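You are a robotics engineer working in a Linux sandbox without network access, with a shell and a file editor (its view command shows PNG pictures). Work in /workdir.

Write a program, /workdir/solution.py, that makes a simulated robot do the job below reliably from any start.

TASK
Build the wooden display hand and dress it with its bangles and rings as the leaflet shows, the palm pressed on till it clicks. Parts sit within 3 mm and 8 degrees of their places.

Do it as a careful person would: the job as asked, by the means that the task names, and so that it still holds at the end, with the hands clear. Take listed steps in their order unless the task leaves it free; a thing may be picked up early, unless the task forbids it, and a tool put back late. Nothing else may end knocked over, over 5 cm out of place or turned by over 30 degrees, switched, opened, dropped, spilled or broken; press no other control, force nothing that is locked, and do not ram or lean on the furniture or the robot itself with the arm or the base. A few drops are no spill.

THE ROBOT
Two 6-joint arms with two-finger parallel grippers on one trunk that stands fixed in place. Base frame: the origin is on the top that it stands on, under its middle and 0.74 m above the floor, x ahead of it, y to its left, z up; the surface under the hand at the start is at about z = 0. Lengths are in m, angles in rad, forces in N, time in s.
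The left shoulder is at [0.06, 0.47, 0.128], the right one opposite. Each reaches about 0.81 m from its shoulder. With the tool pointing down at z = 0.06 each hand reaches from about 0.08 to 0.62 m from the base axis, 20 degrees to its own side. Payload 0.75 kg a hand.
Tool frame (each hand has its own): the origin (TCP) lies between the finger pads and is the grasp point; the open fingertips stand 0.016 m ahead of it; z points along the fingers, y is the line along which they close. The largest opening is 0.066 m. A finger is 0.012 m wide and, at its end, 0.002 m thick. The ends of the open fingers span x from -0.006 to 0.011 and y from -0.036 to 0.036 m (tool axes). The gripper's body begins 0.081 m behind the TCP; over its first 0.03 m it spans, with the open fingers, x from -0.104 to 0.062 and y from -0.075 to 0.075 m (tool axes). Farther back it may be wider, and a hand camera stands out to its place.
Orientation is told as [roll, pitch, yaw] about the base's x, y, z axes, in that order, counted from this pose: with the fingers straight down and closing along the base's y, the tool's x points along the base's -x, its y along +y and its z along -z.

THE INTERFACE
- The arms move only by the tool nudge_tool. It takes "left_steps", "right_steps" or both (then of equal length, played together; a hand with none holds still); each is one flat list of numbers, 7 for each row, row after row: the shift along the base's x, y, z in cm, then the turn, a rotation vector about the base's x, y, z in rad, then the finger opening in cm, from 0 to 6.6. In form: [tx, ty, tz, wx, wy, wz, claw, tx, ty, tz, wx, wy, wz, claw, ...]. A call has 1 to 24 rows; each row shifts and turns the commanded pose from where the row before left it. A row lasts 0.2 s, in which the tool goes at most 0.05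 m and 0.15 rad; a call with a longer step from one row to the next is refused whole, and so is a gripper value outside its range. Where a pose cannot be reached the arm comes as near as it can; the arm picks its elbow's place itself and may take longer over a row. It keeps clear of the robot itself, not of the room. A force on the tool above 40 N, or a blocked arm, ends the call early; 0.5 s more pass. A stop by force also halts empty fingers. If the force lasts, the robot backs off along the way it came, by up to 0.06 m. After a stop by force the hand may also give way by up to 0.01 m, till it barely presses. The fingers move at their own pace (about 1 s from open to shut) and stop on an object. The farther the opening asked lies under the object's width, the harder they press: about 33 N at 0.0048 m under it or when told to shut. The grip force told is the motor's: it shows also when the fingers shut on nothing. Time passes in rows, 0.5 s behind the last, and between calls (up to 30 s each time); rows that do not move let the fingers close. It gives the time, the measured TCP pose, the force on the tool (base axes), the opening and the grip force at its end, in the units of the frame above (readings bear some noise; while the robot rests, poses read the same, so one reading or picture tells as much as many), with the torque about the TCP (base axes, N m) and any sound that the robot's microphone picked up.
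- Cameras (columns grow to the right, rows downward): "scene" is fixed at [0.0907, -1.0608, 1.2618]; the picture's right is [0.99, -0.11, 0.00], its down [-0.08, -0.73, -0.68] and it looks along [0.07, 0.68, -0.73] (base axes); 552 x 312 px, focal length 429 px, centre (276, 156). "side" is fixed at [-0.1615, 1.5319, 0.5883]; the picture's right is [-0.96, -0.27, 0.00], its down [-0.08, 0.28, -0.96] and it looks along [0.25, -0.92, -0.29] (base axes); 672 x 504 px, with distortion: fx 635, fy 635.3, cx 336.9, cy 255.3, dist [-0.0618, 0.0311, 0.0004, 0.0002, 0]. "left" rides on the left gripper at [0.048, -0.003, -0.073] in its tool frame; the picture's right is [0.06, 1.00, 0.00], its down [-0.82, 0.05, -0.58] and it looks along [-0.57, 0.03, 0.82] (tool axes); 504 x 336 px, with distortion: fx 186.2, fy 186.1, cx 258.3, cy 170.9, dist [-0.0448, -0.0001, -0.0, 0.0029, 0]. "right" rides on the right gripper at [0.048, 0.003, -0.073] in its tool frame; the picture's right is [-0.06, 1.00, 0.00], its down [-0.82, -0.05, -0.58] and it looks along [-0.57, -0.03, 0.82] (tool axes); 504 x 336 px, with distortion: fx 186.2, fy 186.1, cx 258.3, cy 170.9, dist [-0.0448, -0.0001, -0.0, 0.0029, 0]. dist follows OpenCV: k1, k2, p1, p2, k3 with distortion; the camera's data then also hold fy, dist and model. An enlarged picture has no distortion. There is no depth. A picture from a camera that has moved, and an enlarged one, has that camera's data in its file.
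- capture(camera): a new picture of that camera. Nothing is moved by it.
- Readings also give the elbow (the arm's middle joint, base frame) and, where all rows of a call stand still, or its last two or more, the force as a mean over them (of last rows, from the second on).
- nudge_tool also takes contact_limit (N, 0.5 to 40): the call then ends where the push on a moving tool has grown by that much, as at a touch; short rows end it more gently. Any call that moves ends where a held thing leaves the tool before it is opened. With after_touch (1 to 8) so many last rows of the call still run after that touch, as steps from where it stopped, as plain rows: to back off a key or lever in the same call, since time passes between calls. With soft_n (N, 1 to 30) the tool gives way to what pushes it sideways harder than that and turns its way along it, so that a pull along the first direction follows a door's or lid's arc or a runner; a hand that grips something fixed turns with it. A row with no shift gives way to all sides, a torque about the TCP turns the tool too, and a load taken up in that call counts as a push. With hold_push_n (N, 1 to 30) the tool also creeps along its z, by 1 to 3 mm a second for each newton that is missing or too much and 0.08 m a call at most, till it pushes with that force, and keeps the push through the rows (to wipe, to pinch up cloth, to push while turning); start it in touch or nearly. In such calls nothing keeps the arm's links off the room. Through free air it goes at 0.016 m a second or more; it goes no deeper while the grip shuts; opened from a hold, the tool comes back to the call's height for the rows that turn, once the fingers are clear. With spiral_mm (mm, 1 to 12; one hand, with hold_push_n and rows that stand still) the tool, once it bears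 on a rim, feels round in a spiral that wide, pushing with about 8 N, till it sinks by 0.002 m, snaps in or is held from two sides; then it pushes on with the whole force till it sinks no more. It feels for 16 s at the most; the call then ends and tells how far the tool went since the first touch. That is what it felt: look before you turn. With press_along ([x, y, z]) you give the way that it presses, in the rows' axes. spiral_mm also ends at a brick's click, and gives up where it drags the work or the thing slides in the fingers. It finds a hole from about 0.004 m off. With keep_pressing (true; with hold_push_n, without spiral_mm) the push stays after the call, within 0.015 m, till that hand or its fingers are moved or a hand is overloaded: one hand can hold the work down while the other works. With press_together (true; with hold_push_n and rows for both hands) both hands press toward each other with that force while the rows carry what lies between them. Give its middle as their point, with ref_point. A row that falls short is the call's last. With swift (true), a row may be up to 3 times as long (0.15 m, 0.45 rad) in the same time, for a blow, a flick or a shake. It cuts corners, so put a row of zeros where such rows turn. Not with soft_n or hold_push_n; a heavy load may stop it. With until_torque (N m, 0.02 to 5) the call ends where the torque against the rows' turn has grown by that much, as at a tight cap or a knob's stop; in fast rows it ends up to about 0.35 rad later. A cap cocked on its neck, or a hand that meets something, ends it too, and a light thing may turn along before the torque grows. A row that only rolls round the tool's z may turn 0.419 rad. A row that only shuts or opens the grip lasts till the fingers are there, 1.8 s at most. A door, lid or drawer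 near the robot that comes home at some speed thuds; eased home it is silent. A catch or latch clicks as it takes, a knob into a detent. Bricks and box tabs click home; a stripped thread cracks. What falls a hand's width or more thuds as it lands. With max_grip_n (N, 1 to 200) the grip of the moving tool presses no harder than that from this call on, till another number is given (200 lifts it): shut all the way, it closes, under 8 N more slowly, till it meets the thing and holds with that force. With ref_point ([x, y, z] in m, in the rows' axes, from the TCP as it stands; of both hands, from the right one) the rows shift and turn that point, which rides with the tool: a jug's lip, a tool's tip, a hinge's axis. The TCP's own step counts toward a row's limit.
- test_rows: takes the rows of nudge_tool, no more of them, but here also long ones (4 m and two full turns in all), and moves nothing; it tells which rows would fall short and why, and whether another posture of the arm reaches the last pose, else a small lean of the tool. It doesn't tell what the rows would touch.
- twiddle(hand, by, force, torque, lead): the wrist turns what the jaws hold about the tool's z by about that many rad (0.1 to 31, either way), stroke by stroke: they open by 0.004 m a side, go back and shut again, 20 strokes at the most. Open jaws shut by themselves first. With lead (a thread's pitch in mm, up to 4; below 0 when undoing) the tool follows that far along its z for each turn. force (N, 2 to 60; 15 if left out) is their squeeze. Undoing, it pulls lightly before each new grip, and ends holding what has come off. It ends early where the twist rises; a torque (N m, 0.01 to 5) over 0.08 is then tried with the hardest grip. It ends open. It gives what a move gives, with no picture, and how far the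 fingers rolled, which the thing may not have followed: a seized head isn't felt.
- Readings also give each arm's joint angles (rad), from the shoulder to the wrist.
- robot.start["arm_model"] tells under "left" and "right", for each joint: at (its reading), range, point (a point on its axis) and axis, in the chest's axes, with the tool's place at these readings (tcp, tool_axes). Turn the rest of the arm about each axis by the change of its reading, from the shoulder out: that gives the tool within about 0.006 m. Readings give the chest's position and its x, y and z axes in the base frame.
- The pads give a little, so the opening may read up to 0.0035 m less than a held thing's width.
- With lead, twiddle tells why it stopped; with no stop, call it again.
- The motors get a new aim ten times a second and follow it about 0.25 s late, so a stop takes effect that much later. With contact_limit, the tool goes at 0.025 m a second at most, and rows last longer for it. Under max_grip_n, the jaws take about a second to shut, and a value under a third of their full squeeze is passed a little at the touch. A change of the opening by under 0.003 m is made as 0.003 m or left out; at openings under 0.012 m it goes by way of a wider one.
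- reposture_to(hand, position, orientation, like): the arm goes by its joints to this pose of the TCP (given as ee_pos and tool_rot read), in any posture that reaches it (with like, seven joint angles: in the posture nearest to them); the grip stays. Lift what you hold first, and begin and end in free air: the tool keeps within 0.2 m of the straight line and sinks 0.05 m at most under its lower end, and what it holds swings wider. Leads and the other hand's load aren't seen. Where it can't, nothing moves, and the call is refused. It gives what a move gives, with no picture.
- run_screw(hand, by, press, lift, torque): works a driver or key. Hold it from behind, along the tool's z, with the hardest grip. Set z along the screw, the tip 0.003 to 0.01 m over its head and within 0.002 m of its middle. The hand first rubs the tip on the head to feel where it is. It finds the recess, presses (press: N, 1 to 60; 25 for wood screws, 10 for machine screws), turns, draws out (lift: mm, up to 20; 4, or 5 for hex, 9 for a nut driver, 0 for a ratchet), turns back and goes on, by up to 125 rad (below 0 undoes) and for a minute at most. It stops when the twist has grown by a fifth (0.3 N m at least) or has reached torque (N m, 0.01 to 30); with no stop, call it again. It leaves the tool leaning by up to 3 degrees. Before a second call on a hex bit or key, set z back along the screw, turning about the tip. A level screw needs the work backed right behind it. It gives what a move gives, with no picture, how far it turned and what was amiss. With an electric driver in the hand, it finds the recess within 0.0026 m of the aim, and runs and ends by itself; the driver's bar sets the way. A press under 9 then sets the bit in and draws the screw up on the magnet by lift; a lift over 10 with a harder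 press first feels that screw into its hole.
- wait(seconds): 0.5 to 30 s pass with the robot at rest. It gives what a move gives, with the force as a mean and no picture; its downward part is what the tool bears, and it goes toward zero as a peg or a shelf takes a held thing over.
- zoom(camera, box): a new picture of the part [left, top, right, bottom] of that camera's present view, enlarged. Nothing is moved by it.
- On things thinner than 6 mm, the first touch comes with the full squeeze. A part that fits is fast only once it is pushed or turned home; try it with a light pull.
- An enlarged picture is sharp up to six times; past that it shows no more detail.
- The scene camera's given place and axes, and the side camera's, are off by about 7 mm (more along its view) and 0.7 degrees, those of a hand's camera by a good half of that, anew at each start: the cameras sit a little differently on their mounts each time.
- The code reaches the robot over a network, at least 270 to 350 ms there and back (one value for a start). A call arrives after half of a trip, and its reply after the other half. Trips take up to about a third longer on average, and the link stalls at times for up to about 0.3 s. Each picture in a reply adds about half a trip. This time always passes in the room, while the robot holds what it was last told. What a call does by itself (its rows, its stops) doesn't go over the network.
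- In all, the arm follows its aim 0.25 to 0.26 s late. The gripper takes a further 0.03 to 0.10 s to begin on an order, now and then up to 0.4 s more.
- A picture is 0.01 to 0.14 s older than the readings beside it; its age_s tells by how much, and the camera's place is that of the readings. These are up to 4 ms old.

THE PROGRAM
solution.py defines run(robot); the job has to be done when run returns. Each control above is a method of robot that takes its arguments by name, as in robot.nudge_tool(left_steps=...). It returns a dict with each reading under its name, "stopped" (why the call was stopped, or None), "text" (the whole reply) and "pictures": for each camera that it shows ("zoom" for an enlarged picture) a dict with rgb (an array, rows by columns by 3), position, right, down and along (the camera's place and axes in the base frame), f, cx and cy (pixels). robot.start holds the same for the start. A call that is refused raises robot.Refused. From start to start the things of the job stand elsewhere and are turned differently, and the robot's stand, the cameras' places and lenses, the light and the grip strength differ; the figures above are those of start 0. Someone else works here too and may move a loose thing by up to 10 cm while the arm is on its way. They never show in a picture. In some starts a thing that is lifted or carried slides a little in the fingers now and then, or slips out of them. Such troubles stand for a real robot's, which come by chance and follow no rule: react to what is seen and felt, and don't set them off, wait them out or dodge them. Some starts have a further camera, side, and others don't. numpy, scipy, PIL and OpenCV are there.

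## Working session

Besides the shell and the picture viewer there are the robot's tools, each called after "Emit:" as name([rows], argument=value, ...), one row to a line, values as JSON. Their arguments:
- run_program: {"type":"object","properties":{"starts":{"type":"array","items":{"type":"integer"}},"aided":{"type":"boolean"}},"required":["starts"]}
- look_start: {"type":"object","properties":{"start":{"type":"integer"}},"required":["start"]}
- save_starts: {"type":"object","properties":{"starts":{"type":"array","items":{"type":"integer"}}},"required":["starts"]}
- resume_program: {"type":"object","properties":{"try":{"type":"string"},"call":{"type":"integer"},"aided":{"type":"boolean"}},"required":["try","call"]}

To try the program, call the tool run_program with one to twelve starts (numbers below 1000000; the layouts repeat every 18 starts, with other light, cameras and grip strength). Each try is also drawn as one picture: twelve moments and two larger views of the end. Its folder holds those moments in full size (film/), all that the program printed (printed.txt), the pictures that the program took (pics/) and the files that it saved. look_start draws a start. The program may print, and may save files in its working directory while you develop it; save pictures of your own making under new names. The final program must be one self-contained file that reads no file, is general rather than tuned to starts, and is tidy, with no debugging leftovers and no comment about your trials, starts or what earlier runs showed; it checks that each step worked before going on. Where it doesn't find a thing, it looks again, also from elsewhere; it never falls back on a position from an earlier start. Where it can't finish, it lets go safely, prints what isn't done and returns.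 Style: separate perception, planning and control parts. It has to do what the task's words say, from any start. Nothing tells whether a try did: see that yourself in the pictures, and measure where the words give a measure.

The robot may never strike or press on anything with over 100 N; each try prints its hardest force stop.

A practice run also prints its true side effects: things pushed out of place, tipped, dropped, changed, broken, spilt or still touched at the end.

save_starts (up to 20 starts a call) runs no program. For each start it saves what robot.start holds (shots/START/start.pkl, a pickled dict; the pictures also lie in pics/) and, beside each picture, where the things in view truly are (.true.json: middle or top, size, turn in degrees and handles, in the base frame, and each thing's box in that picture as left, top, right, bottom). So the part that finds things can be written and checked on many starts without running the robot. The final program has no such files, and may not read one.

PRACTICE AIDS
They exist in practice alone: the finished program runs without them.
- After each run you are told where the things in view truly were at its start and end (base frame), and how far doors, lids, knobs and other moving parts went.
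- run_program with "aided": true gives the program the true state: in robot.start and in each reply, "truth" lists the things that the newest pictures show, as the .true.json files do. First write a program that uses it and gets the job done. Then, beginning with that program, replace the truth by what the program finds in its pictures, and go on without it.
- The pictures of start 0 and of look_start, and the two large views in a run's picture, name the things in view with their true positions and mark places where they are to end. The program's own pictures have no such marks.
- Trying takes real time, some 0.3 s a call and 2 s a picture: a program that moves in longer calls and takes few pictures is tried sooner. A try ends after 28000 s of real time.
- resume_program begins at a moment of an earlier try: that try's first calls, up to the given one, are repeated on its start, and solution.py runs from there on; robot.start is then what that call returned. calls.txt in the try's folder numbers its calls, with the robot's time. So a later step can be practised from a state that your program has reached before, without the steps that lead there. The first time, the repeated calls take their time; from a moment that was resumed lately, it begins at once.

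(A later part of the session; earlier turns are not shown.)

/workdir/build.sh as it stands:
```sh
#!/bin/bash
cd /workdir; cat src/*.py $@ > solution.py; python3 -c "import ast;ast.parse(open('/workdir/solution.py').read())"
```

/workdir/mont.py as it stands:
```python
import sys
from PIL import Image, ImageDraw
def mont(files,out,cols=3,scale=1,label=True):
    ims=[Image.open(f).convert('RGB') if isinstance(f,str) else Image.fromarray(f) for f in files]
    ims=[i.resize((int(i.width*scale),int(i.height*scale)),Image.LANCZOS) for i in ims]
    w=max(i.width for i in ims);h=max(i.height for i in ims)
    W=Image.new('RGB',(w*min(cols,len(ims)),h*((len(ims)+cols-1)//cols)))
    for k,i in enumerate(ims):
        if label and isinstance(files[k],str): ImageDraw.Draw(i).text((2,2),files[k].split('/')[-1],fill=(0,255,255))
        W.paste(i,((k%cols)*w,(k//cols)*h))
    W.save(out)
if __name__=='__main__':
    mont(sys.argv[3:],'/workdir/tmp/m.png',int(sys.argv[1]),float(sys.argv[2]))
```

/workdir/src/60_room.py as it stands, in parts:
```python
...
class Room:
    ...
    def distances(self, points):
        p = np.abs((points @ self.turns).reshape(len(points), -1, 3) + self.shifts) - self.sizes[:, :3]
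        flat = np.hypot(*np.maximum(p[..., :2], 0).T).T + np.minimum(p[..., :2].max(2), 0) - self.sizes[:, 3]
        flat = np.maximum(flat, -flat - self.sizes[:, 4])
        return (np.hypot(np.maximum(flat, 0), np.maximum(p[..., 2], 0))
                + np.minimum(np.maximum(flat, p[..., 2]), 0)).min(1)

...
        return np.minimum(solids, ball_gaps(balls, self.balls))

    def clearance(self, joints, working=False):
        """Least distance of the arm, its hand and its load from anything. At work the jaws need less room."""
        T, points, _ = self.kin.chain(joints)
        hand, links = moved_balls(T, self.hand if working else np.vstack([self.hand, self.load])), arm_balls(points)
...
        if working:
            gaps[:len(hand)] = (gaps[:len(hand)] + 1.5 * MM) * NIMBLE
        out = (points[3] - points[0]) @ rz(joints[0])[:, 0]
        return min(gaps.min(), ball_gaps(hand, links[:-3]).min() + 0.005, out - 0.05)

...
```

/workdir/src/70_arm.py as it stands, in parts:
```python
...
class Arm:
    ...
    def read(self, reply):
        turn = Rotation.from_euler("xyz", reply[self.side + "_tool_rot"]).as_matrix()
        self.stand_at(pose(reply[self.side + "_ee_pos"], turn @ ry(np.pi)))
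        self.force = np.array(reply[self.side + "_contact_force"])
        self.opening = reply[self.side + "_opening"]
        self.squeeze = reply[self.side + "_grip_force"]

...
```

```bash
cd /workdir && cat src/70_arm.py src/80_work.py
```

```text
# ======================================================================================
# Control: one arm
# ======================================================================================


class Trouble(Exception):
    """A step did not work."""


def rows_for(step):
    return int(max(norm(step[:3]) / 0.049, norm(step[3:]) / 0.148)) + 1


class Friction:
    """How far each joint's aim has to lead it, for its sag and its friction. A Kalman filter learns it."""

    LOCAL = 0.004

    def __init__(self, kin):
        self.kin, self.load = kin, 0.0
        self.values = np.r_[0, -4, -2.5, -5, -8, 0, 2.3, 7, 8, 1, 2.5, 2.5, 0, 1.9, 0.3, 20, 1, 0, np.zeros(12)] * 1e-3
        self.cov = np.diag(np.r_[0, 1, 1, 5, 5, 0, 1, 3, 3, 1, 1.5, 1.5, 0, 0.6, 0.8, 8, 2, 0,
                                 np.full(6, 1), np.full(6, 4)] * 1e-3) ** 2

    def terms(self, joints, ways):
        """Sag, friction, friction under load, an error of the aim itself, and what holds near this posture alone."""
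        burden, J = self.kin.burden(joints, self.load), self.kin.jacobian(joints)
        return np.hstack([np.diag(burden), np.diag(ways), np.diag(ways * np.abs(burden)),
                          np.linalg.solve(J.T @ J + 1e-4 * np.eye(6), J.T), np.eye(6)])

    def doubt_aim(self):
        self.values[18:24] = self.cov[18:24] = self.cov[:, 18:24] = 0
        self.cov[18:24, 18:24] = np.diag(spread(8, 1)) ** 2

    def lead(self, joints, ways):
        return self.terms(joints, ways) @ self.values

    def learn(self, joints, ways, lead, travel):
        """The joints that have just moved show the lead which their way needs."""
        self.cov[-6:, -6:] += np.eye(6) * self.LOCAL ** 2 * min(travel / 0.5 + 0.01, 1)
        for terms, seen in zip(self.terms(joints, ways)[ways != 0], lead[ways != 0]):
            gap = seen - terms @ self.values
            gain = self.cov @ terms / (terms @ self.cov @ terms + 0.0025 ** 2 + 0.1 * gap ** 2)
            self.values = self.values + gain * gap
            self.cov = self.cov - np.outer(gain, terms @ self.cov)


class Arm:
    """Turns the joints' waypoints into rows and keeps the readings."""

    def __init__(self, robot, side, fellows):
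        self.robot, self.side, self.fellows = robot, side, fellows
        self.kin = Kinematics(robot.start["arm_model"][side], np.array(robot.start["chest position"]))
        self.friction = Friction(self.kin)
        self.read(robot.start)
        self.claw, self.clicks = min(self.opening, OPEN), 0
        self.aim = self.kin.forward(self.joints - (0, 0.010, 0.008, 0, 0, 0))

    def stand_at(self, T):
        self.pose, self.joints = T, self.kin.solve(T)

    def read(self, reply):
        turn = Rotation.from_euler("xyz", reply[self.side + "_tool_rot"]).as_matrix()
        self.stand_at(pose(reply[self.side + "_ee_pos"], turn @ ry(np.pi)))
        self.force = np.array(reply[self.side + "_contact_force"])
        self.opening = reply[self.side + "_opening"]
        self.squeeze = reply[self.side + "_grip_force"]

    def send(self, aims, **options):
        """One call. Returns why it was stopped, if it was."""
        rows = []
        for before, aim in zip([self.aim, *aims], aims):
            step = step_between(before, aim)
            n = rows_for(step)
            rows += [*(step[:3] * 100 / n), *(step[3:] / n), self.claw * 100] * n
        self.reply = self.robot.nudge_tool(**{self.side + "_steps": [round(float(x), 5) for x in rows]}, **options)
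        self.aim = aims[-1]
        for arm in self.fellows.values():
            arm.read(self.reply)
        if self.reply["stopped"]:
            self.aim = self.pose
            self.friction.doubt_aim()
        self.clicks += "snap" in str(self.reply.get("heard")) or "click" in str(self.reply.get("heard"))
        return self.reply["stopped"]

    def grip(self, opening, **options):
        self.claw = float(np.clip(opening, 0, OPEN))
        self.send([self.aim], **options)

    def holds(self):
        return self.claw == 0 and self.opening > 1.2 * MM

    def lead(self):
        return self.kin.solve(self.aim) - self.joints

    def bear(self, load):
        """Stay in place and pull upward with about this force."""
        still = np.zeros(6)
        before = self.friction.lead(self.joints, still)
        self.friction.load = load
        ways = np.sign(self.friction.lead(self.joints, still) - before) / 2
        self.send([self.kin.forward(self.joints + self.friction.lead(self.joints, ways))] * 2)

    def follow(self, waypoints, rest=1, free=True, **options):
        """One row for each waypoint. A joint that keeps its way keeps at least the lead that it has."""
        start, lead = self.joints, self.lead()
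        push = lead - self.friction.lead(start, np.zeros(6))
        aims, last = [], start
        for joints in waypoints:
            ways = np.sign(joints - last) * (np.abs(joints - last) > 0.0012)
            sag = self.friction.lead(joints, np.zeros(6))
            needed = self.friction.lead(joints, np.ones(6)) - sag
            kept = ways * push * (np.abs(joints - start) < 0.03)
            push = np.where(ways != 0, ways * np.maximum(needed, kept), push)
            last = np.where(ways != 0, joints, last)
            aim, before = self.kin.forward(last + sag + push), aims[-1] if aims else self.aim
            step = step_between(before, aim)
            n = rows_for(step)
            aims += [stepped(before, step * (i + 1) / n) for i in range(n)]
        aims += aims[-1:] * rest
        for part in np.array_split(aims, -(-len(aims) // 24)):
            if self.send(part, **options):
                raise Trouble(f"the {self.side} arm was stopped: {self.reply['stopped']}")
        if free:
            moved = self.joints - (waypoints[-7] if len(waypoints) > 7 else start)
            ways = np.sign(moved) * (np.abs(moved) > 0.005) * (moved * push > 0)
            self.friction.learn(self.joints, ways, self.lead(), np.abs(self.joints - start).max())

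    def travel(self, route, speed=1.0, **options):
        """Along a route of joint waypoints, easing in and out."""
        fine = np.vstack([np.linspace(a, b, 25)[1:] for a, b in zip(route, route[1:])])
        fine = np.vstack([route[0], fine])
        poses = [self.kin.forward(joints) for joints in fine]
        steps = np.array([step_between(a, b) for a, b in zip(poses, poses[1:])])
        rows = np.max([norm(steps[:, :3]) / 0.042, norm(steps[:, 3:]) / 0.135,
                       np.abs(np.diff(fine, axis=0)).max(1) / 0.2], 0) / speed
        clock = np.r_[0, np.cumsum(rows)]
        n = int(clock[-1]) + 3
        pace = np.minimum(np.minimum(np.arange(n) + 1, np.arange(n)[::-1] + 0.6) / 2.5, 1)
        marks = np.cumsum(pace) / pace.sum() * clock[-1]
        self.follow(np.array([np.interp(marks, clock, column) for column in fine.T]).T, **options)


class Hands:
    """Moves the hands to true poses, as the belief has them."""

    def __init__(self, arms, belief):
        self.arms, self.belief = arms, belief

    def reading(self, side, joints):
        return joints - self.belief.joint_error(side, joints)

    def go(self, side, joints, speed=1.0, ignore=()):
        """By a free path."""
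        route = Room(self.belief, side, max(self.arms[side].opening, self.arms[side].claw), ignore).path(
            self.belief.true_joints(side), joints)
        if route is None:
            raise Trouble(f"the {side} arm has no free path")
        self.arms[side].travel([self.reading(side, q) for q in route], speed)

    def park(self, side):
        kin = self.arms[side].kin
        y = np.sign(kin.shoulder[1])
        self.go(side, kin.solve(pose(kin.shoulder + (0.22, -0.02 * y, 0.15), tool_axes(-0.1 * y, 0))))

    def reach(self, side, poses):
        """Go to the first of some tool poses, with the other arm out of the way of all of them."""
        joints = [self.arms[side].kin.solve(T) for T in poses]
        way = np.linspace(self.belief.true_joints(side), joints[0], 12)
        shared, alone = Room(self.belief, side), Room(self.belief, side, alone=True)
        if any(shared.clearance(q) < min(alone.clearance(q), 0.04) for q in (*joints, *way)):
            self.park(other_side(side))
        self.go(side, joints[0])

    def withdraw(self, side):
        """Back an empty hand out of where it is and raise it over the things on the table."""
        kin, room = self.arms[side].kin, Room(self.belief, side)
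        here = self.belief.pose(side)
        if room.clearance(kin.solve(here)) < 0.012:
            ways = (here @ STAND_OFF, shifted(here, UP * 0.05))
            self.line(side, max(ways, key=lambda T: room.clearance(kin.solve(T))), 0.008, free=False)
        here = self.belief.pose(side)
        if here[2, 3] < 0.18:
            raised = kin.solve(shifted(here, UP * (0.2 - here[2, 3])))
            if kin.margin(raised) > 0 and room.clearance(raised) > 0.025:
                self.go(side, raised)
            else:
                self.park(side)

    def line(self, side, goal, pace=0.012, **options):
        """Straight to a pose, by rows of at most this length."""
        arm, start = self.arms[side], self.belief.pose(side)
        step = step_between(start, goal)
        n = int(max(norm(step[:3]) / pace, norm(step[3:]) / (6 * pace))) + 1
        route = [self.reading(side, arm.kin.solve(stepped(start, step * (i + 1) / n))) for i in range(n)]
        arm.follow(route, **options)

    def shift(self, side, shift, pace=0.012, **options):
        self.line(side, shifted(self.belief.pose(side), shift), pace, **options)

    def levers(self, side, point):
        """How the joints shift and turn a point that rides on the hand."""
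        J = self.arms[side].kin.jacobian(self.belief.true_joints(side))
        J[:3] += np.cross(J[3:].T, self.belief.pose(side)[:3, :3] @ point).T
        return J

    def settle(self, side, goal, point, axis=UP, across=0.5 * MM, along=1.8 * MM, tries=8):
        """Work a point that rides on the hand to its place; the light joints do the fine work."""
        arm = self.arms[side]
        weights = np.eye(6) / (1.3 * DEG)
        weights[:3, :3] = (np.eye(3) - np.outer(axis, axis)) / across + np.outer(axis, axis) / along
        for attempt in range(tries + 1):
            error = weights @ step_between(self.belief.pose(side) @ pose(point), goal @ pose(point))
            if max(norm(error[:3]), norm(error[3:])) < 1 + 0.1 * attempt:
                return True
            if attempt == tries:
                return False
            J = weights @ self.levers(side, point)
            reluctance = np.diag(np.square([120, 150, 120, 30, 30, 30])) / max(1, error @ error / 9)
            change = np.linalg.solve(J.T @ J + reluctance, J.T @ error)
            arm.follow([arm.joints + np.clip(0.85 * change, -0.08, 0.08)])

    def dip(self, side, goal, point, axis, gap, depth):
        """Enter a hole with the shoulder joint alone, so that no other joint jerks the point aside."""
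        way = self.levers(side, point)[:3, 1]
        rate = -way @ axis
        self.settle(side, shifted(goal, -way * gap / rate), point, unit(way))
        gap = (apply(self.belief.pose(side), point) - apply(goal, point)) @ axis
        arm = self.arms[side]
        arm.follow(np.linspace(arm.joints, arm.joints + np.eye(6)[1] * (gap + depth) / rate, 5)[1:], free=False)

    def wiggle(self, side, axes):
        """Circle the aim about the third axis, so that a chamfer slides off the rim that it bears on."""
        arm = self.arms[side]
        circles = [axes @ rz(1.05 * i)[:, 0] * radius for i, radius in enumerate(np.linspace(2, 4.8, 15) * MM)]
        arm.send([shifted(arm.aim, shift) for shift in (*circles, 0, 0)])


# ======================================================================================
# Control: the steps of the work
# ======================================================================================


class Work:
    """Takes parts and seats them, one hand working and the other one watching."""

    def __init__(self, scout):
        self.scout, self.hands, self.eyes = scout, scout.hands, scout.eyes
        self.arms, self.belief = scout.arms, scout.belief
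        self.planner = Planner(self.belief)

    def grasp(self, side, name, grasp, hold):
        belief, arm = self.belief, self.arms[side]

        def at(back):
            return belief.pose(name) @ hold @ pose(-UP * back)

        def look(margin, drift):
            belief.loosen([*belief.bearers(name), name][0], spread((drift, drift, 0.1), (0, 0, drift / 3)))
            if not self.eyes.look(side, name, margin):
                raise Trouble(f"the {name} is not where it was")

        arm.claw = max(grasp.opening, 0.045)
        self.planner.failed.append(at(0))
        self.hands.reach(side, [at(0) @ grasp.back, at(0)])
        look(0.02, 1.5)
        arm.claw = grasp.opening
        self.hands.line(side, at(0) @ grasp.back @ pose(UP * 0.031))
        look(0.012, 0.5)
        axis = belief.pose(side)[:3, 2]
        self.hands.settle(side, at(0) @ grasp.back @ pose(UP * 0.039), TIP, axis, 0.8 * MM, 3 * MM)
        self.hands.line(side, at(0), 0.004, free=False)
        if name != "palm":
            self.hands.settle(side, at(0), TIP, axis, MM, MM, 4)
        arm.grip(0, max_grip_n=grasp.squeeze)
        if not -0.004 < arm.opening - grasp.width < 0.002:
            arm.grip(grasp.opening)
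            raise Trouble(f"the jaws did not close on the {name}")
        self.planner.failed.pop()

    def let_go(self, side, by=0.008, back=STAND_OFF):
        self.arms[side].grip(self.arms[side].opening + by)
        self.hands.line(side, self.belief.pose(side) @ back, 0.008)

    def slide(self, side, grasp, way, relief):
        """Slide the foot by its rod, taking some of its weight."""
        belief, arm = self.belief, self.arms[side]
        self.grasp(side, "foot", grasp, grasp.pose)
        hold = inverse(way[0]) @ belief.pose(side)
        try:
            arm.bear(relief)
            arm.travel([self.hands.reading(side, arm.kin.solve(T @ hold)) for T in way], 0.35, free=False)
        finally:
            arm.bear(0)
            belief.put("foot", None, levelled(belief.pose(side) @ inverse(hold)), spread((4, 4, 0.3), (0.2, 0.2, 5)))
            self.let_go(side, 0.03, grasp.back)

    def take(self, side, name, grasp, hold):
        self.grasp(side, name, grasp, hold)
        self.belief.hang(name, side, spread(1.2, 2.5), TIP)
        if self.entered(name):
            return
        self.hands.shift(side, UP * 0.024, 0.004, rest=0, free=False)
        self.hands.shift(side, UP * 0.035)
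        self.feel(side, name)
        self.eyes.look(side, name)

    def feel(self, side, name):
        if not self.arms[side].holds():
            raise Trouble(f"the {name} has slipped out of the jaws")

    def lay_down(self, side, name):
        """Lay a held part on a free spot of the table."""
        if self.entered(name):
            self.hands.shift(side, self.seat_axis(name) * (SEATS[name].entry + HOVER - self.height(name)), 0.004, free=False)
        goal = self.planner.laying(side, name)
        if goal is None:
            raise Trouble(f"there is no room to lay the {name} down")
        self.hands.reach(side, [shifted(goal, UP * 0.05), goal])
        self.hands.line(side, goal, 0.004, free=False)
        self.belief.hang(name, None, spread((4, 4, 2), 4))
        self.let_go(side)

    def seat_axis(self, name):
        return (self.belief.pose(SEATS[name].bearer) @ SEATS[name].pose)[:3, 2]

    def height(self, name):
        return seat_offset(self.belief, name)[0][2]

    def aside(self, name):
        return norm(seat_offset(self.belief, name)[0][:2])

    def entered(self, name):
        return -0.005 < self.height(name) < SEATS[name].entry - 0.0025 and self.aside(name) < (0.01 if name in BANGLES else 0.005)

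    def sight(self, side, name):
        """Look at a held part and its bearer with both cameras; if need be, allow for a slip of either."""
        belief, seat = self.belief, SEATS[name]
        self.feel(side, name)
        belief.loosen(name, spread(0.5, 0.7), TIP)
        for slip in (2, 5, 0):
            mouth = apply(belief.pose(seat.bearer) @ seat.lifted(seat.entry), seat.nose)
            points = np.vstack([apply(belief.pose(name), KIT[name].skin), mouth, mouth - UP * 0.02])
            part = stand = False
            for camera in (other_side(side), side):
                picture = self.eyes.picture(camera, points, 0.015)
                stand |= self.eyes.follow_stand(picture, "wrist" if name == "palm" else seat.bearer)
                part |= self.eyes.confirm(picture, name)
            if part and (stand or self.entered(name)):
                return
            if part:
                belief.loosen("foot", spread((slip, slip, 0.2), (0.1, 0.1, slip)))
            else:
                belief.loosen(name, spread(slip, 1.5 * slip), TIP)
        raise Trouble(f"the {seat.bearer if part else name} could not be made out")

    def fit(self, side, name):
        """Carry a held part to its bearer, thread it on, lower it and let go."""
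        belief, seat, hands = self.belief, SEATS[name], self.hands
        if self.entered(name):
            turn = pose((0, 0, 0), rz(heading((inverse(seat.pose) @ belief.between(seat.bearer, name))[:3, 0])))
        elif (turn := self.planner.seating(side, name, belief.between(name, side), self.arms[side].opening, 0.0)[1]) is None:
            raise Trouble(f"the {name} cannot be seated as it is held")

        def at(height):
            return belief.pose(seat.bearer) @ seat.lifted(height) @ turn @ belief.between(name, side)

        mouth = belief.pose(seat.bearer) @ seat.lifted(seat.entry) @ pose(seat.nose)
        poses = [at(seat.entry + HOVER), at(seat.release), at(seat.release) @ STAND_OFF]
        if not self.entered(name):
            hands.reach(side, poses)
        self.scout.watch(side, mouth[:3, 3], mouth[:3, 2], poses)
        belief.loosen(name, spread(1.5, 2), TIP)
        self.sight(side, name)
        self.thread(side, name, at, mouth[:3, :3])
        self.lower(side, name, at)
        belief.hang(name, seat.bearer, spread(1.5, 2))
        self.let_go(side)

    def thread(self, side, name, at, axes):
        """Dip the part's leading end onto its bearer until the cameras show that it has gone on."""
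        seat, hands = SEATS[name], self.hands
        for attempt in range(7):
            if self.entered(name):
                return
            hands.line(side, at(seat.entry + 0.007), 0.003 if attempt else 0.006, free=not attempt)
            self.sight(side, name)
            hands.dip(side, at(seat.entry), apply(self.belief.between(side, name), seat.nose), axes[:, 2], 0.004, 0.0055)
            self.sight(side, name)
            if not self.entered(name) and self.aside(name) < 0.0023:
                hands.wiggle(side, axes)
                self.sight(side, name)
        if not self.entered(name):
            raise Trouble(f"the {name} did not go on")

    def lower(self, side, name, at):
        release, stalls = SEATS[name].release, 0
        while (height := self.height(name)) > release + 0.001 and stalls < 2:
            self.hands.line(side, at(height - 0.025 if height > release + 0.03 else release - 0.002), 0.0035, free=False)
            self.sight(side, name)
            stalls += self.height(name) > height - 0.0015

    def press(self, name, point, force):
        """Push on a point of a part with the shut fingertips, until it clicks or with this force."""
        belief = self.belief
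        if (choice := self.planner.pressing(name, point)) is None:
            raise Trouble(f"no hand can press on the {name}")
        side, hold = choice
        arm, axis = self.arms[side], belief.pose(name)[:3, 2]

        def at(height):
            return belief.pose(name) @ shifted(hold, UP * height)

        arm.claw = 0.04
        self.hands.reach(side, [at(0.04), at(0)])
        self.eyes.look(side, name)
        arm.grip(0, max_grip_n=200)
        self.hands.line(side, at(0.006), 0.006)
        self.hands.settle(side, at(0.005), TIP, axis, MM, 2.5 * MM)
        start, clicks = arm.aim, arm.clicks
        for depth in np.arange(0.012, 0.012 + force / 700, 0.005):
            stopped = arm.send([shifted(start, -axis * d) for d in (depth - 0.0025, depth)])
            if arm.clicks > clicks or stopped or arm.force @ axis > force + 4:
                break
        arm.send([stepped(arm.aim, step_between(arm.aim, start) * share) for share in np.linspace(0.2, 1, 5)])
        self.hands.line(side, at(0.045), 0.008)
        arm.claw = OPEN
```

```bash
cd /workdir && cat src/90_job.py exp/rig.py exp/full.py dev.py
```

```text
# ======================================================================================
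# Control: the job
# ======================================================================================


class Job:
    """The leaflet's steps in their order, each one checked and, if need be, done again."""

    def __init__(self, robot):
        self.arms = {}
        for side in ("left", "right"):
            self.arms[side] = Arm(robot, side, self.arms)
        self.troubles = (Trouble, robot.Refused)
        self.belief = Belief(self.arms)
        self.hands, self.eyes = Hands(self.arms, self.belief), Eyes(robot, self.arms, self.belief)
        self.scout = Scout(self.hands, self.eyes)
        self.work = Work(self.scout)
        self.done, self.clicked = [], False
        for side in self.arms:
            self.eyes.find_jaws(Picture(robot.start["pictures"][side], side + " camera"), side)

    def run(self):
        for side in self.arms:
            self.hands.shift(side, UP * 0.05, 0.03)
            self.hands.park(side)
        self.scout.survey()
        self.stand_foot()
        for name in SEATS:
            self.mount(name)
        self.review()

    def stand_foot(self):
        """Slide and turn the foot to where the arms reach all of the seats."""
        planner, plan = FootPlanner(self.belief), None
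        for attempt in range(6):
            rating, goal = plan = plan or planner.place()
            if planner.rehearse(levelled(self.belief.pose("foot"))) >= rating or not (stroke := planner.stroke(goal)):
                return
            try:
                self.work.slide(*stroke, min(8 + attempt, 11))
            except self.troubles as trouble:
                print(f"Moving the foot: {trouble}.")
                plan = None
            self.hands.withdraw(stroke[0])
            if not self.belief.resting_on("foot") or not self.scout.still_there("foot"):
                self.scout.find_anew("foot")

    def home(self, name):
        shift, lean = seat_offset(self.belief, name)
        return (self.belief.parents[name] == SEATS[name].bearer and shift[2] < 2.3 * MM and lean < 7 * DEG
                and (name != "palm" or self.clicked))

    def mount(self, name):
        source = self.belief.parents[name], self.belief.locals[name]
        unsure, tries_held = False, 0
        for _ in range(9):
            try:
                if unsure:
                    self.recover(name, *source)
                if self.home(name):
                    break
                tries_held = tries_held + 1 if self.belief.root(name) else 0
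                if tries_held == 2:
                    self.work.lay_down(self.belief.root(name), name)
                else:
                    unsure = not self.advance(name)
            except self.troubles as trouble:
                print(f"Fitting the {name}: {trouble}.")
                unsure = True
        else:
            raise Trouble(f"the {name} could not be fitted")
        self.done.append(name)

    def advance(self, name):
        """Do what a part needs next. Returns whether it is then seen on its bearer."""
        belief, work = self.belief, self.work
        clicks = sum(arm.clicks for arm in self.arms.values())
        try:
            if belief.parents[name] == SEATS[name].bearer and name in PRESS_POINTS:
                work.press(name, PRESS_POINTS[name], 33 if name == "palm" else 12)
                return self.scout.on_bearer(name)
            side = belief.root(name)
            if not side:
                if name == "palm" and not work.planner.fetching(name)[1]:
                    self.stand_foot()
                if not (choice := work.planner.fetching(name)[1]):
                    raise Trouble(f"no hand can both take and seat the {name}")
                side = choice[0]
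                work.take(side, name, *choice[1:])
            work.fit(side, name)
            return self.scout.on_bearer(name, [other_side(side)])
        finally:
            self.clicked |= name == "palm" and sum(arm.clicks for arm in self.arms.values()) > clicks

    def recover(self, name, source, place):
        """Bring the hands clear and find out where a part has got to."""
        belief, scout = self.belief, self.scout
        if side := belief.root(name):
            self.arms[side].grip(0)
            if self.arms[side].holds():
                if not self.work.entered(name):
                    self.hands.shift(side, UP * 0.03, 0.005, free=False)
                belief.loosen(name, spread(2, 3), TIP)
                return
            belief.hang(name, None, spread(0, 0))
            self.arms[side].grip(0.03)
        for side in self.arms:
            self.hands.withdraw(side)
        last = belief.middle(name)
        if self.work.aside(name) < 0.03 and scout.on_bearer(name):
            return
        if source and not scout.still_there(source):
            scout.find_anew(source)
        belief.put(name, source, place, spread((1, 1, 1), 2) if source else spread((4, 4, 0.5), (0.5, 0.5, 4)))
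        if not scout.still_there(name):
            scout.finder.miss(name)
            scout.search(last * (1, 1, 0))

    def review(self):
        """Look the finished hand over, and fit again what has come out of place."""
        for side in self.arms:
            self.hands.park(side)
        doubtful = list(self.done)
        for side in self.scout.views(self.belief.middle("palm"), 0.35, 3, 0.09):
            doubtful = [name for name in doubtful if not (self.eyes.look(side, name) and self.home(name))]
            if not doubtful:
                return
        for name in doubtful:
            if not (self.scout.on_bearer(name) and self.home(name)):
                self.done.remove(name)
                self.recover(name, SEATS[name].bearer, SEATS[name].pose)
                self.mount(name)

    def leave(self):
        """Lay down what is still held and bring the hands clear."""
        for side in sorted(self.arms, key=lambda side: not self.belief.resting_on(side)):
            try:
                for name in self.belief.resting_on(side):
                    self.work.lay_down(side, name)
                self.hands.withdraw(side)
                self.hands.park(side)
            except self.troubles as trouble:
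                print(f"Clearing the {side} hand: {trouble}.")


def run(robot):
    job = Job(robot)
    try:
        job.run()
    except job.troubles as trouble:
        print(f"Stopping: {trouble}.")
    job.leave()
    left = [name for name in SEATS if name not in job.done]
    print("Not done: " + ", ".join(left) + "." if left else "The display hand is built and dressed.")
import pickle, time, sys
np.set_printoptions(precision=1,suppress=True,linewidth=170)
_src=open('/workdir/dev.py').read()
exec(_src[_src.index('def truth_scene'):_src.index('def fit_group')])
def fmt(T): 
    d=pose_twist(T); return f"{(d[:3]/MM).round(1)} {(d[3:]/DEG).round(1)}"
class Tap:
    """dev wrapper: counts calls, keeps truth, prints unusual reply lines"""
    def __init__(s,robot): s.r=robot; s.start=robot.start; s.Refused=robot.Refused; s.n=0; s.truth=robot.start.get('truth'); s.t=0
    def __getattr__(s,k):
        def f(**a):
            s.n+=1; r=getattr(s.r,k)(**a)
            if r.get('truth'): s.truth=r['truth']
            s.t=r.get('time',s.t)
            if k not in('zoom','capture'):
                x=[l for l in r['text'].split('\n') if not l.startswith(('time','left_','right_','chest','head pan','left joints','right joints'))]
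                if x or r['stopped'] or r.get('heard'): print(f'  [{s.n}] REPLY',r['stopped'],x)
            return r
        return f
_absorb=Belief.absorb; _fitinit=Fit.__init__; _pic=Eyes.picture; TAP=[None]; SHOTS=[]
def _p(self,side,*a,**k):
    flush(); p=_pic(self,side,*a,**k); p.n=TAP[0].n; SHOTS.append((p,[])); return p
def _f(self,picture,shape,*a,**k):
    _fitinit(self,picture,shape,*a,**k); self.used=False
    if SHOTS and SHOTS[-1][0] is picture: SHOTS[-1][1].append(self)
def _a(self,name,fit):
    fit.used=True; _absorb(self,name,fit)
_confirm=Eyes.confirm; _efit=Eyes.fit; LAST=[None]
def _ef(self,picture,name,*a,**k):
    LAST[0]=_efit(self,picture,name,*a,**k); return LAST[0]
def _c(self,picture,name,*a,**k):
    r=_confirm(self,picture,name,*a,**k); f=LAST[0]
    if f.share>0.05: print(f"    [{picture.n}] {picture.camera[0]} {name}: {'ok' if r else 'NO'} sup {f.support:.2f} sh {f.share:.2f} sur {getattr(f,'surprise',0):.1f} d {(f.twist[:3]/MM).round(1)} -> {fmt(self.belief.locals[name])}")
    return r
def flush():
    while SHOTS:
        p,fits=SHOTS.pop(); im=p.rgb.copy()
        for f in fits:
            if len(f.outline) and (f.used or len(fits)<8):
                for x,w in zip(f.outline.at(f.placed)[1],np.resize(getattr(f,'weights',[0]),len(f.outline))):
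                    if p.holds(x): im[int(x[1]+.5),int(x[0]+.5)]=((0,255,255) if w>0.4 else (0,0,255)) if f.used else (255,0,255)
        cv2.imwrite(f'v{p.n:04d}.png',im[...,::-1])
Eyes.picture=_p; Fit.__init__=_f; Belief.absorb=_a; Eyes.confirm=_c; Eyes.fit=_ef
def all_truth(robot):
    import glob; sys.path.insert(0,'/workdir'); from truth_all import things
    have=[int(d.split('/')[-1]) for d in glob.glob('/workdir/shots/*')]; T=list(robot.start['truth'])
    same=lambda t,u:u['name']==t['name'] and norm(np.array(u['centre'])-t['centre'])<0.006
    lay=max(range(18),key=lambda s:sum(any(same(t,u) for u in T) for t in things(s)))
    for s in have:
        if s%18==lay:
            for t in things(s):
                if not any(same(t,u) for u in T): T.append(t)
    return T
def rig(robot):
    robot=TAP[0]=Tap(robot); arms={}
    for s in('left','right'): arms[s]=Arm(robot,s,arms)
    B=Belief(arms); return robot,arms,B,Eyes(robot,arms,B),Hands(arms,B)
def seed(B,truth):
    S=truth_scene(truth); flat=spread((3,3,0.1),(0.05,0.05,2))
    get=lambda n:[T for a,T,m in S if m==n]
    for k,n in (('foot','display foot'),('wrist','wooden wrist'),('palm','wooden palm'),('thumb','wooden thumb')): B.put(k,None,get(n)[0],flat)
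    B.loosen('palm',spread(0.7,0.7))
    for k,T in zip(BANGLES,get('resin bangle')): B.put(k,None,T,flat)
    B.put('board',None,get('long wooden finger')[0]@pose((0,-.0335,-.022)),flat)
    for k,i in (('index',0),('little',1),('middle',2),('third',4)): B.put(k,'board',pose(np.array(BOARD_HOLES[i])*MM),spread((.4,.4,.2),(1,1,0)))
    for (k,_,_),p in zip(RINGS,BOARD_POSTS): B.put(k,'board',pose(np.array(p)*MM),spread((.5,.5,.2),.2))
    for t in truth:
        if t['name']=='leaflet': B.put('leaflet',None,pose((*t['centre'][:2],0),rz(t['yaw']*DEG)),flat)
def tr(name):
    return [(t['centre'],t['yaw'],t['tilt']) for t in TAP[0].truth if name in t['name']]

_send=Arm.send; MOVES=[]
def _s(self,aims,**o):
    r=_send(self,aims,**o); lead=self.kin.solve(self.aim)-self.joints
    MOVES.append(dict(n=TAP[0].n,side=self.side,aim=self.aim,q=self.joints,F=self.force,T=self.reply[self.side+'_torque'],leads=np.array([self.friction.lead(self.joints,k*np.ones(6)) for k in(-1,1)])))
    who=[f.name for f in __import__('traceback').extract_stack()[-6:-1] if f.name not in('follow','send','run','<module>')]
    print(f"  [{TAP[0].n}] {TAP[0].t:.0f}s {self.side[0]} {'.'.join(who[-3:])} rows {len(aims)} F {self.force} lead {(lead*1e3).round().astype(int)} op {self.opening*1e3:.1f}/{self.squeeze:.0f}")
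    return r
Arm.send=_s
if 'Work' in globals():
    _sight=Work.sight
    def _si(self,side,name,*a,**k):
        o0=seat_offset(self.belief,name); r=_sight(self,side,name,*a,**k); o=seat_offset(self.belief,name)
        print(f'  OFFSET {name} before {(o0[0]/MM).round(1)} now {(o[0]/MM).round(1)} tilt {o[1]/DEG:.1f} entry {SEATS[name].entry/MM:.0f}'); return r
    Work.sight=_si

class _P(pickle.Pickler):
    def persistent_id(s,o):
        if isinstance(o,Tap): return 'robot'
        if isinstance(o,type) and globals().get(o.__name__) is o and o.__module__==Tap.__module__: return o.__name__
class _U(pickle.Unpickler):
    def persistent_load(s,k): return TAP[0] if k=='robot' else globals()[k]
def save(obj):
    flush(); _P(open(f'state{TAP[0].n}.pkl','wb')).dump((TAP[0].n,obj)); print('STATE',TAP[0].n)
def restore(robot,path):
    TAP[0]=Tap(robot); TAP[0].n,obj=_U(open(path,'rb')).load(); return TAP[0],obj

_bg=Finder.best_guess
def _b(self,picture,name,parent,guesses,*a):
    t=time.process_time(); n=len(SHOTS[-1][1]); r=_bg(self,picture,name,parent,guesses,*a); f=r[0]
    if SHOTS[-1][0] is picture: SHOTS[-1][1][n:]=[f]
    if parent!='board': print(f"    [{picture.n}] GUESS {name} x{len(guesses)} sup {f.support:.2f} sh {f.share:.2f} sur {f.surprise:.1f} score {f.score:.0f} at {fmt(self.belief.pose(picture.camera)@f.placed)} {time.process_time()-t:.1f}s"); return r
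Finder.best_guess=_b
TN={'foot':'display foot','board':'peg board','palm':'wooden palm','wrist':'wooden wrist','thumb':'wooden thumb','index':'medium','third':'medium','middle':'long','little':'short','leaflet':'leaflet','case':'case'}
def compare(B,truth):
    out=[]
    for n in B.things():
        c=[t for t in truth if TN.get(n,n.split()[-1]) in t['name']]
        if c:
            t=min(c,key=lambda t:norm(B.middle(n)-t['centre'])); e=norm((B.middle(n)-t['centre'])[:2]) if n!='leaflet' else norm((B.pose(n)[:3,3]-t['centre'])[:2])
            y=wrap(heading(B.pose(n)[:3,0])-t['yaw']*DEG)/DEG if n in('foot','board','palm','leaflet') else 0
            out.append(f"{n[:4]} {e*1e3:.0f}"+(f"/{y:.0f}" if y else ''))
    return ' '.join(out)
import builtins, traceback
_mount=Job.mount; _slide=Work.slide; _survey=Scout.survey; _run=run; SAID=[]
def _m(self,name):
    print('=====',name); save(self); _mount(self,name); o=seat_offset(self.belief,name)
    print('DONE',name,o[0]/MM,round(o[1]/DEG,1),'TRUE',TAP[0].truth and tr(TN.get(name,name.split()[-1])))
def _sl(self,side,grasp,way,relief):
    f=lambda T:f"{(T[:2,3]*1e3).round()} {heading(T[:3,0])/DEG:.0f}"
    print('SLIDE',side,f(way[0]),'->',f(way[-1]),'tilt %.0f'%(angle_between(grasp.pose[:3,2],-UP)/DEG),relief); _slide(self,side,grasp,way,relief); print('SLID',f(self.belief.pose('foot')))
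def _su(self):
    _survey(self); print('SURVEYED',TAP[0].n,[f"{n} {(self.belief.middle(n)[:2]*1e3).round()} {heading(self.belief.pose(n)[:3,0])/DEG:.0f}" for n in self.belief.things() if not self.belief.parents[n]],sorted(round(float(v),2) for v in self.finder.redness.values()),[int(self.belief.locals[n][0,3]*1e3) for n in (*FINGERS,'gold ring','silver ring','blue ring')])
Job.mount=_m; Work.slide=_sl; Scout.survey=_su
Job.__getstate__=lambda s:{k:v for k,v in vars(s).items() if k!='troubles'}
LOG=open('log.txt','w')
def print(*a,**k):
    builtins.print(*a,file=LOG,flush=True)
    if isinstance(a[0],str) and a[0].startswith(('Fitting','Moving','Stopping','Clearing','Not done','The display','CRASH')): builtins.print(f'[{TAP[0].n}]',a[0][:150])
def run(robot):
    TAP[0]=Tap(robot)
    try: _run(TAP[0])
    except Exception as e: print(traceback.format_exc()); print('CRASH '+repr(e))
    finally: flush(); pickle.dump(MOVES,open('moves.pkl','wb'))
import glob,pickle,sys,time
for _f in sorted(glob.glob('/workdir/src/*.py')): exec(compile(open(_f).read(),_f,'exec'))
from mont import mont
np.set_printoptions(precision=3,suppress=True,linewidth=170)
def show(ims,cols=3,scale=1): mont(list(ims),'/workdir/tmp/m.png',cols,scale)
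def load(run): return pickle.load(open(f'/workdir/runs/{run}/log.pkl','rb'))
import json
def loadpic(path):
    p=json.load(open(path+'.json')); p={k:(np.array(v) if isinstance(v,list) else v) for k,v in p.items()}
    p['rgb']=cv2.imread(path+'.png')[...,::-1].copy(); return p
def proj(p,P):
    d=np.asarray(P)-p['position']; z=d@p['along']
    return np.stack([p['f']*(d@p['right'])/z+p['cx'],p['f']*(d@p['down'])/z+p['cy']],-1)
def rectify(p,O,U,V,ur,vr,s=8,grid=5,gain=1.0,pf=None):
    u=np.arange(ur[0]*s,ur[1]*s)/s; v=np.arange(vr[1]*s,vr[0]*s,-1)/s
    P=np.array(O)+u[None,:,None]*MM*np.array(U)+v[:,None,None]*MM*np.array(V)
    m=(pf(P) if pf else proj(p,P)).astype(np.float32)
    im=np.clip(cv2.remap(p['rgb'],m[...,0],m[...,1],cv2.INTER_CUBIC)*gain,0,255).astype(np.uint8)
    for a in range(int(np.ceil(ur[0]/grid))*grid,ur[1],grid):
        for b in range(int(np.ceil(vr[0]/grid))*grid,vr[1],grid):
            cv2.circle(im,(int((a-ur[0])*s),int((vr[1]-b)*s)),1,(0,0,255) if a%10 or b%10 else (0,255,255),-1)
            if a==0 and b%10==0: cv2.putText(im,str(b),(0,int((vr[1]-b)*s)+4),0,0.4,(0,255,0))
            if b==0 and a%10==0: cv2.putText(im,str(a),(int((a-ur[0])*s)-6,im.shape[0]-3),0,0.4,(0,255,0))
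    return im
def truth_scene(truth):
    S=[]
    for t in truth:
        n=t['name']; C=np.array(t['centre']); R=rz(t['yaw']*DEG)@rx(t['tilt']*DEG)
        sh={'display foot':FOOT,'wooden wrist':WRIST,'resin bangle':BANGLE,'band ring':RING,'wooden palm':PALM,'peg board':BOARD,'wooden thumb':DIGIT_SHAPES['thumb'],'medium wooden finger':DIGIT_SHAPES['index'],'long wooden finger':DIGIT_SHAPES['middle'],'short wooden finger':DIGIT_SHAPES['little']}.get(n)
        if sh is None: continue
        T=pose(C-R@sh.middle,R)
        if t['tilt']==0: T[2,3]=t['foot_top_z'][0]-sh.corners[:,2].min()
        S.append((sh,T,n))
    return S
def draw(pic,items,scale=1,others=None):
    im=cv2.resize(pic.rgb,None,fx=scale,fy=scale,interpolation=cv2.INTER_CUBIC)
    for i,(sh,M) in enumerate(items):
        o=Outline(pic,sh,M,[x for x in (others or items) if x[1] is not M],spacing=5/scale)
        _,px,n=o.at(M)
        for p,r in zip((px+0.5)*scale-0.5,o.rim): cv2.circle(im,tuple(np.round(p*16).astype(int)),10,(0,255,255) if r else (0,80,255),-1,cv2.LINE_AA,4)
    return im
def fit_group(pic,items,C,search=25):
    """items: (shape, world pose); returns the camera's pose."""
    V=inverse(C)
    for it,reach in enumerate((0,10,6,4,3)):
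        pl=[(s,V@T) for s,T in items]
        O=[Outline(pic,s,M,[x for x in pl if x[1] is not M],3) for s,M in pl]
        k=[i for i,o in enumerate(O) if len(o)]
        A=[O[i].at(pl[i][1]) for i in k]; seen,px,n=(np.vstack([a[j] for a in A]) for j in range(3))
        if not reach:
            best=None
            for a in np.arange(-6,7,1.5)*DEG:
                s2=seen@rz(a).T; p2=pic.project(s2); ok=pic.holds(p2)
                sc=cv2.GaussianBlur(pic.match(p2[ok],n[ok],search),(0,0),1.5); y,x=np.unravel_index(sc.argmax(),sc.shape)
                if best is None or sc.max()>best[0]:
                    m=p2.mean(0); best=(sc.max(),swing(np.r_[pic.rays(m),1],np.r_[pic.rays(m+(x-search,y-search)),1])@rz(a))
            V=pose((0,0,0),best[1])@V; continue
        off,st=pic.steps(px,n,reach); D=np.eye(4)
        for sig in np.geomspace(reach/1.5,max(reach/4,0.6),6):
            s2=apply(D,seen); e=off-((pic.project(s2)-px)*n).sum(1)[:,None]
            w=np.minimum(st/0.15,1)**2*np.exp(-e**2/2/sig**2); w=w/(w.sum(1,keepdims=True)+0.15)
            J=cslopes(pic,s2,n); H=J.T@(J*w.sum(1)[:,None])
            D=twist_pose(np.linalg.solve(H+np.diag([1e5]*3+[1e3]*3)*sig**2,J.T@(w*e).sum(1)))@D
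        V=D@V
    return inverse(V),float((w.sum(1)>0.4).mean()),H

def cslopes(pic,seen,normals):
    g=np.c_[normals,-(normals*seen[:,:2]).sum(1)/seen[:,2]]*(pic.f/seen[:,2:]); return np.c_[g,np.cross(seen,g)]

def run_pics(run):
    """(call number, picture data) of a run's pictures"""
    calls=[l.split() for l in open(f'/workdir/runs/{run}/calls.txt')]
    pc=[int(c[0]) for c in calls if c[3] in('capture','zoom')]
    files=sorted((f for f in glob.glob(f'/workdir/runs/{run}/pics/*.json') if '/000_' not in f),key=lambda f:int(f.split('/')[-1].split('_')[0]))
    return [(n,f[:-5]) for n,f in zip(pc,files)]
def fill(pic,sh,M,mask,val):
    for q in pic.project(apply(M,sh.quads))[(apply(M,sh.quads)[...,2]>0.01).all(1)]: cv2.fillConvexPoly(mask,np.round(q).astype(np.int32),val)
```

```bash
cd /workdir && cut -c1-170 runs/019_start4/log.txt | head -40 && python3 - <<'E'
import re
s=open('src/60_room.py').read()
s=s.replace('''    def gaps(self, balls):
        solids = np.minimum(self.distances(balls[:, :3]), balls[:, 2] - self.floor) - balls[:, 3]''','''    def gaps(self, balls, floor=0.0):
        solids = np.minimum(self.distances(balls[:, :3]), balls[:, 2] - floor) - balls[:, 3]''')
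s=s.replace("gaps = self.gaps(np.vstack([hand, links[4:]]))","gaps = self.gaps(np.vstack([hand, links[4:]]), self.floor)")
open('src/60_room.py','w').write(s)
E
grep -n "\.gaps(" src/*.py; ./build.sh exp/rig.py exp/full.py
```

```text
  [1] 1s l shift.line rows 3 F [-7.5  0.9 -7.6] lead [  0  -1 -18   2   6   1] op 66.0/0
  [2] 4s l park.go.travel rows 6 F [7.5 0.3 5.7] lead [  4 -19  -2  -3  -1   8] op 66.0/0
  [3] 5s r shift.line rows 3 F [-8.3  1.  -5.6] lead [  0  -2 -19  -1   4   0] op 66.0/0
  [4] 7s r park.go.travel rows 6 F [ 8.8 -0.1  4.3] lead [  6 -20   1   1   4  -5] op 66.0/0
    [5] GUESS leaflet x60 sup 0.68 sh 0.59 sur 2.7 score 73 at [666.1 220.2 -17. ] [ 10.9  -0.5 -87.3] 0.6s
    [6] GUESS foot x24 sup 1.00 sh 1.00 sur 1.7 score 402 at [288.4 139.5  -8.9] [ 0.8 -1.9 23.8] 0.6s
    [6] l foot: ok sup 1.00 sh 1.00 sur 0.5 d [ 0. -0. -0.] -> [276.  131.2  -0. ] [ 0.  -0.  24.2]
    [7] GUESS board x24 sup 0.97 sh 1.00 sur 1.0 score 927 at [243.4 383.5   0.1] [ -0.1  -0.1 -87.4] 1.1s
    [8] GUESS red bangle x1 sup 0.08 sh 0.84 sur 0.3 score -724 at [198.1 309.4  -0. ] [ 0. -0. -0.] 0.0s
    [9] GUESS leaflet x60 sup 0.36 sh 0.79 sur 4.4 score -133 at [ 362.7 -326.8  -59.6] [ -7.8  11.6 -82.4] 0.7s
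    [10] GUESS wrist x1 sup 0.35 sh 1.00 sur 1.9 score -216 at [ 645.2 -339.8    3.7] [ 0.7  1.2 -0.8] 0.0s
    [10] GUESS wrist x24 sup 0.76 sh 1.00 sur 3.9 score 199 at [ 628.3 -431.9   73.3] [ -9.9 125.9 125.9] 0.8s
    [11] GUESS red bangle x1 sup 0.96 sh 1.00 sur 1.0 score 973 at [ 231.6 -303.8   -6.4] [-1.4  1.6 -0. ] 0.0s
    [12] GUESS white bangle x1 sup 0.00 sh 0.79 sur 0.7 score -1354 at [ 215.3 -436.1   -0.1] [ 0.  0. -0.] 0.0s
    [13] GUESS white bangle x1 sup 0.89 sh 0.97 sur 1.1 score 448 at [380.  -43.5  -0.9] [-0.2  0.1 -0.2] 0.0s
    [14] GUESS green bangle x1 sup 0.10 sh 0.75 sur 1.5 score -768 at [ 252.7 -353.7   -0. ] [ 0.  -0.  -0.1] 0.0s
  [15] 52s r reach.go.travel rows 14 F [-12.6  -7.7  -8.8] lead [ 4 -6 -9 -6 -4  0] op 66.0/0
    [16] r foot: NO sup 0.00 sh 0.26 sur 0.0 d [ 17.7 -40.7 -27. ] -> [275.9 131.2  -0.1] [ 0.  -0.  24.1]
    [16] GUESS leaflet x60 sup 0.64 sh 0.66 sur 1.2 score 200 at [ 520.8 -226.9   -1.8] [ -1.    3.3 -88.9] 2.0s
    [17] GUESS wrist x1 sup 0.21 sh 1.00 sur 1.4 score -420 at [ 648.2 -323.4    0.8] [ 0.5  0.4 -0. ] 0.0s
    [17] GUESS wrist x24 sup 0.52 sh 0.86 sur 2.6 score -20 at [ 696.  -358.6   42.7] [  0.  126.2 126.1] 1.0s
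    [18] GUESS case x24 sup 0.99 sh 1.00 sur 0.7 score 670 at [ 661.7 -336.9    4.2] [  1.1  -0.3 -87.1] 0.8s
Stopping: not found: palm, wrist, green bangle.
  [19] 88s l park.go.travel rows 4 F [-5.2  1.1 -5. ] lead [  2   0 -15  -3  -4   6] op 66.0/0
  [20] 92s r park.go.travel rows 14 F [7.4 1.5 4.8] lead [ -5 -16  -1   4   3   2] op 66.0/0
Not done: wrist, red bangle, white bangle, green bangle, palm, thumb, index, middle, third, little, gold ring, silver ring, blue ring.
src/60_room.py:98:        gaps = self.gaps(np.vstack([hand, links[4:]]), self.floor)
src/60_room.py:137:        return self.gaps(np.c_[line, np.full(24, 0.003)]).min() > 0
```

```bash
cd /workdir && grep -n "floor" solution.py
```

```text
1136:        self.floor = np.clip(lowest - 0.03, 0, ROD_TOP * MM) if belief.lacks_parts() else 0
1163:    def gaps(self, balls, floor=0.0):
1164:        solids = np.minimum(self.distances(balls[:, :3]), balls[:, 2] - floor) - balls[:, 3]
1171:        gaps = self.gaps(np.vstack([hand, links[4:]]), self.floor)
```

Emit:
run_program(starts=[4,9], aided=true)

```text
start 4: the program ran to its end; ended at 64 s after 32 calls; force stops 0; side effects: none; picture: runs/020_start4/film.png
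truly, at the start (base frame, m): display foot middle [0.284, 0.135, 0.06], turned 26.0 degrees; wooden wrist middle [0.054, -0.096, 0.038], turned -174.0 degrees; resin bangle middle [0.239, -0.295, 0.008], turned 58.0 degrees; resin bangle middle [0.375, -0.046, 0.008], turned 154.0 degrees; resin bangle middle [0.5, -0.198, 0.008], turned 145.0 degrees; wooden thumb middle [0.345, 0.472, 0.032], turned 150.0 degrees; medium wooden finger middle [0.278, 0.473, 0.049], turned -87.0 degrees; long wooden finger middle [0.283, 0.387, 0.056], turned -87.0 degrees; medium wooden finger middle [0.288, 0.301, 0.049], turned -87.0 degrees; short wooden finger middle [0.281, 0.43, 0.041], turned -87.0 degrees; band ring middle [0.224, 0.384, 0.023], turned -87.0 degrees; band ring middle [0.228, 0.314, 0.023], turned -87.0 degrees; band ring middle [0.22, 0.454, 0.023], turned -87.0 degrees; wooden palm middle [0.076, -0.208, 0.015], turned -11.0 degrees; peg board middle [0.249, 0.385, 0.012], turned -87.0 degrees; leaflet middle [0.632, 0.41, 0.133], turned -91.0 degrees
truly, at the end (base frame, m): display foot middle [0.284, 0.135, 0.06], turned 26.0 degrees; wooden wrist middle [0.054, -0.096, 0.038], turned -174.0 degrees; resin bangle middle [0.239, -0.295, 0.008], turned 58.0 degrees; resin bangle middle [0.375, -0.046, 0.008], turned 154.0 degrees; resin bangle middle [0.5, -0.198, 0.008], turned 145.0 degrees; wooden thumb middle [0.345, 0.472, 0.032], turned 150.0 degrees; medium wooden finger middle [0.278, 0.473, 0.049], turned -87.0 degrees; long wooden finger middle [0.283, 0.387, 0.056], turned -87.0 degrees; medium wooden finger middle [0.288, 0.301, 0.049], turned -87.0 degrees; short wooden finger middle [0.281, 0.43, 0.041], turned -87.0 degrees; band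 ring middle [0.224, 0.384, 0.023], turned -87.0 degrees; band ring middle [0.228, 0.314, 0.023], turned -87.0 degrees; band ring middle [0.22, 0.454, 0.023], turned -87.0 degrees; wooden palm middle [0.076, -0.208, 0.015], turned -11.0 degrees; peg board middle [0.249, 0.385, 0.012], turned -87.0 degrees
[32] CRASH TypeError("'NoneType' object is not subscriptable")

start 9: the program ran to its end; ended at 42 s after 25 calls; force stops 0; side effects: none; picture: runs/020_start9/film.png
truly, at the start (base frame, m): display foot middle [0.442, -0.006, 0.06], turned 18.0 degrees; wooden wrist middle [0.122, -0.28, 0.038], turned -91.0 degrees; resin bangle middle [0.248, -0.396, 0.008], turned 40.0 degrees; resin bangle middle [0.282, -0.238, 0.008], turned 174.0 degrees; resin bangle middle [0.476, -0.311, 0.008], turned 141.0 degrees; wooden thumb middle [0.385, 0.131, 0.032], turned 44.0 degrees; medium wooden finger middle [0.284, 0.339, 0.049], turned -92.0 degrees; long wooden finger middle [0.281, 0.253, 0.056], turned -92.0 degrees; medium wooden finger middle [0.278, 0.167, 0.049], turned -92.0 degrees; short wooden finger middle [0.282, 0.296, 0.041], turned -92.0 degrees; band ring middle [0.222, 0.255, 0.023], turned -92.0 degrees; band ring middle [0.22, 0.185, 0.023], turned -92.0 degrees; band ring middle [0.224, 0.325, 0.023], turned -92.0 degrees; wooden palm middle [0.256, -0.032, 0.015], turned 45.0 degrees; leaflet middle [0.537, 0.369, 0.133], turned -89.0 degrees; peg board middle [0.247, 0.254, 0.012], turned -92.0 degrees
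truly, at the end (base frame, m): display foot middle [0.442, -0.006, 0.06], turned 18.0 degrees; wooden wrist middle [0.122, -0.28, 0.038], turned -91.0 degrees; resin bangle middle [0.248, -0.396, 0.008], turned 40.0 degrees; resin bangle middle [0.282, -0.238, 0.008], turned 174.0 degrees; resin bangle middle [0.476, -0.311, 0.008], turned 141.0 degrees; wooden thumb middle [0.385, 0.131, 0.032], turned 44.0 degrees; medium wooden finger middle [0.284, 0.339, 0.049], turned -92.0 degrees; long wooden finger middle [0.281, 0.253, 0.056], turned -92.0 degrees; medium wooden finger middle [0.278, 0.167, 0.049], turned -92.0 degrees; short wooden finger middle [0.282, 0.296, 0.041], turned -92.0 degrees; band ring middle [0.222, 0.255, 0.023], turned -92.0 degrees; band ring middle [0.22, 0.185, 0.023], turned -92.0 degrees; band ring middle [0.224, 0.325, 0.023], turned -92.0 degrees; wooden palm middle [0.256, -0.032, 0.015], turned 45.0 degrees; peg board middle [0.247, 0.254, 0.012], turned -92.0 degrees; necklace case middle [0.66, -0.44, 0.053], turned -87.0 degrees
[25] CRASH TypeError("'NoneType' object is not subscriptable")
```

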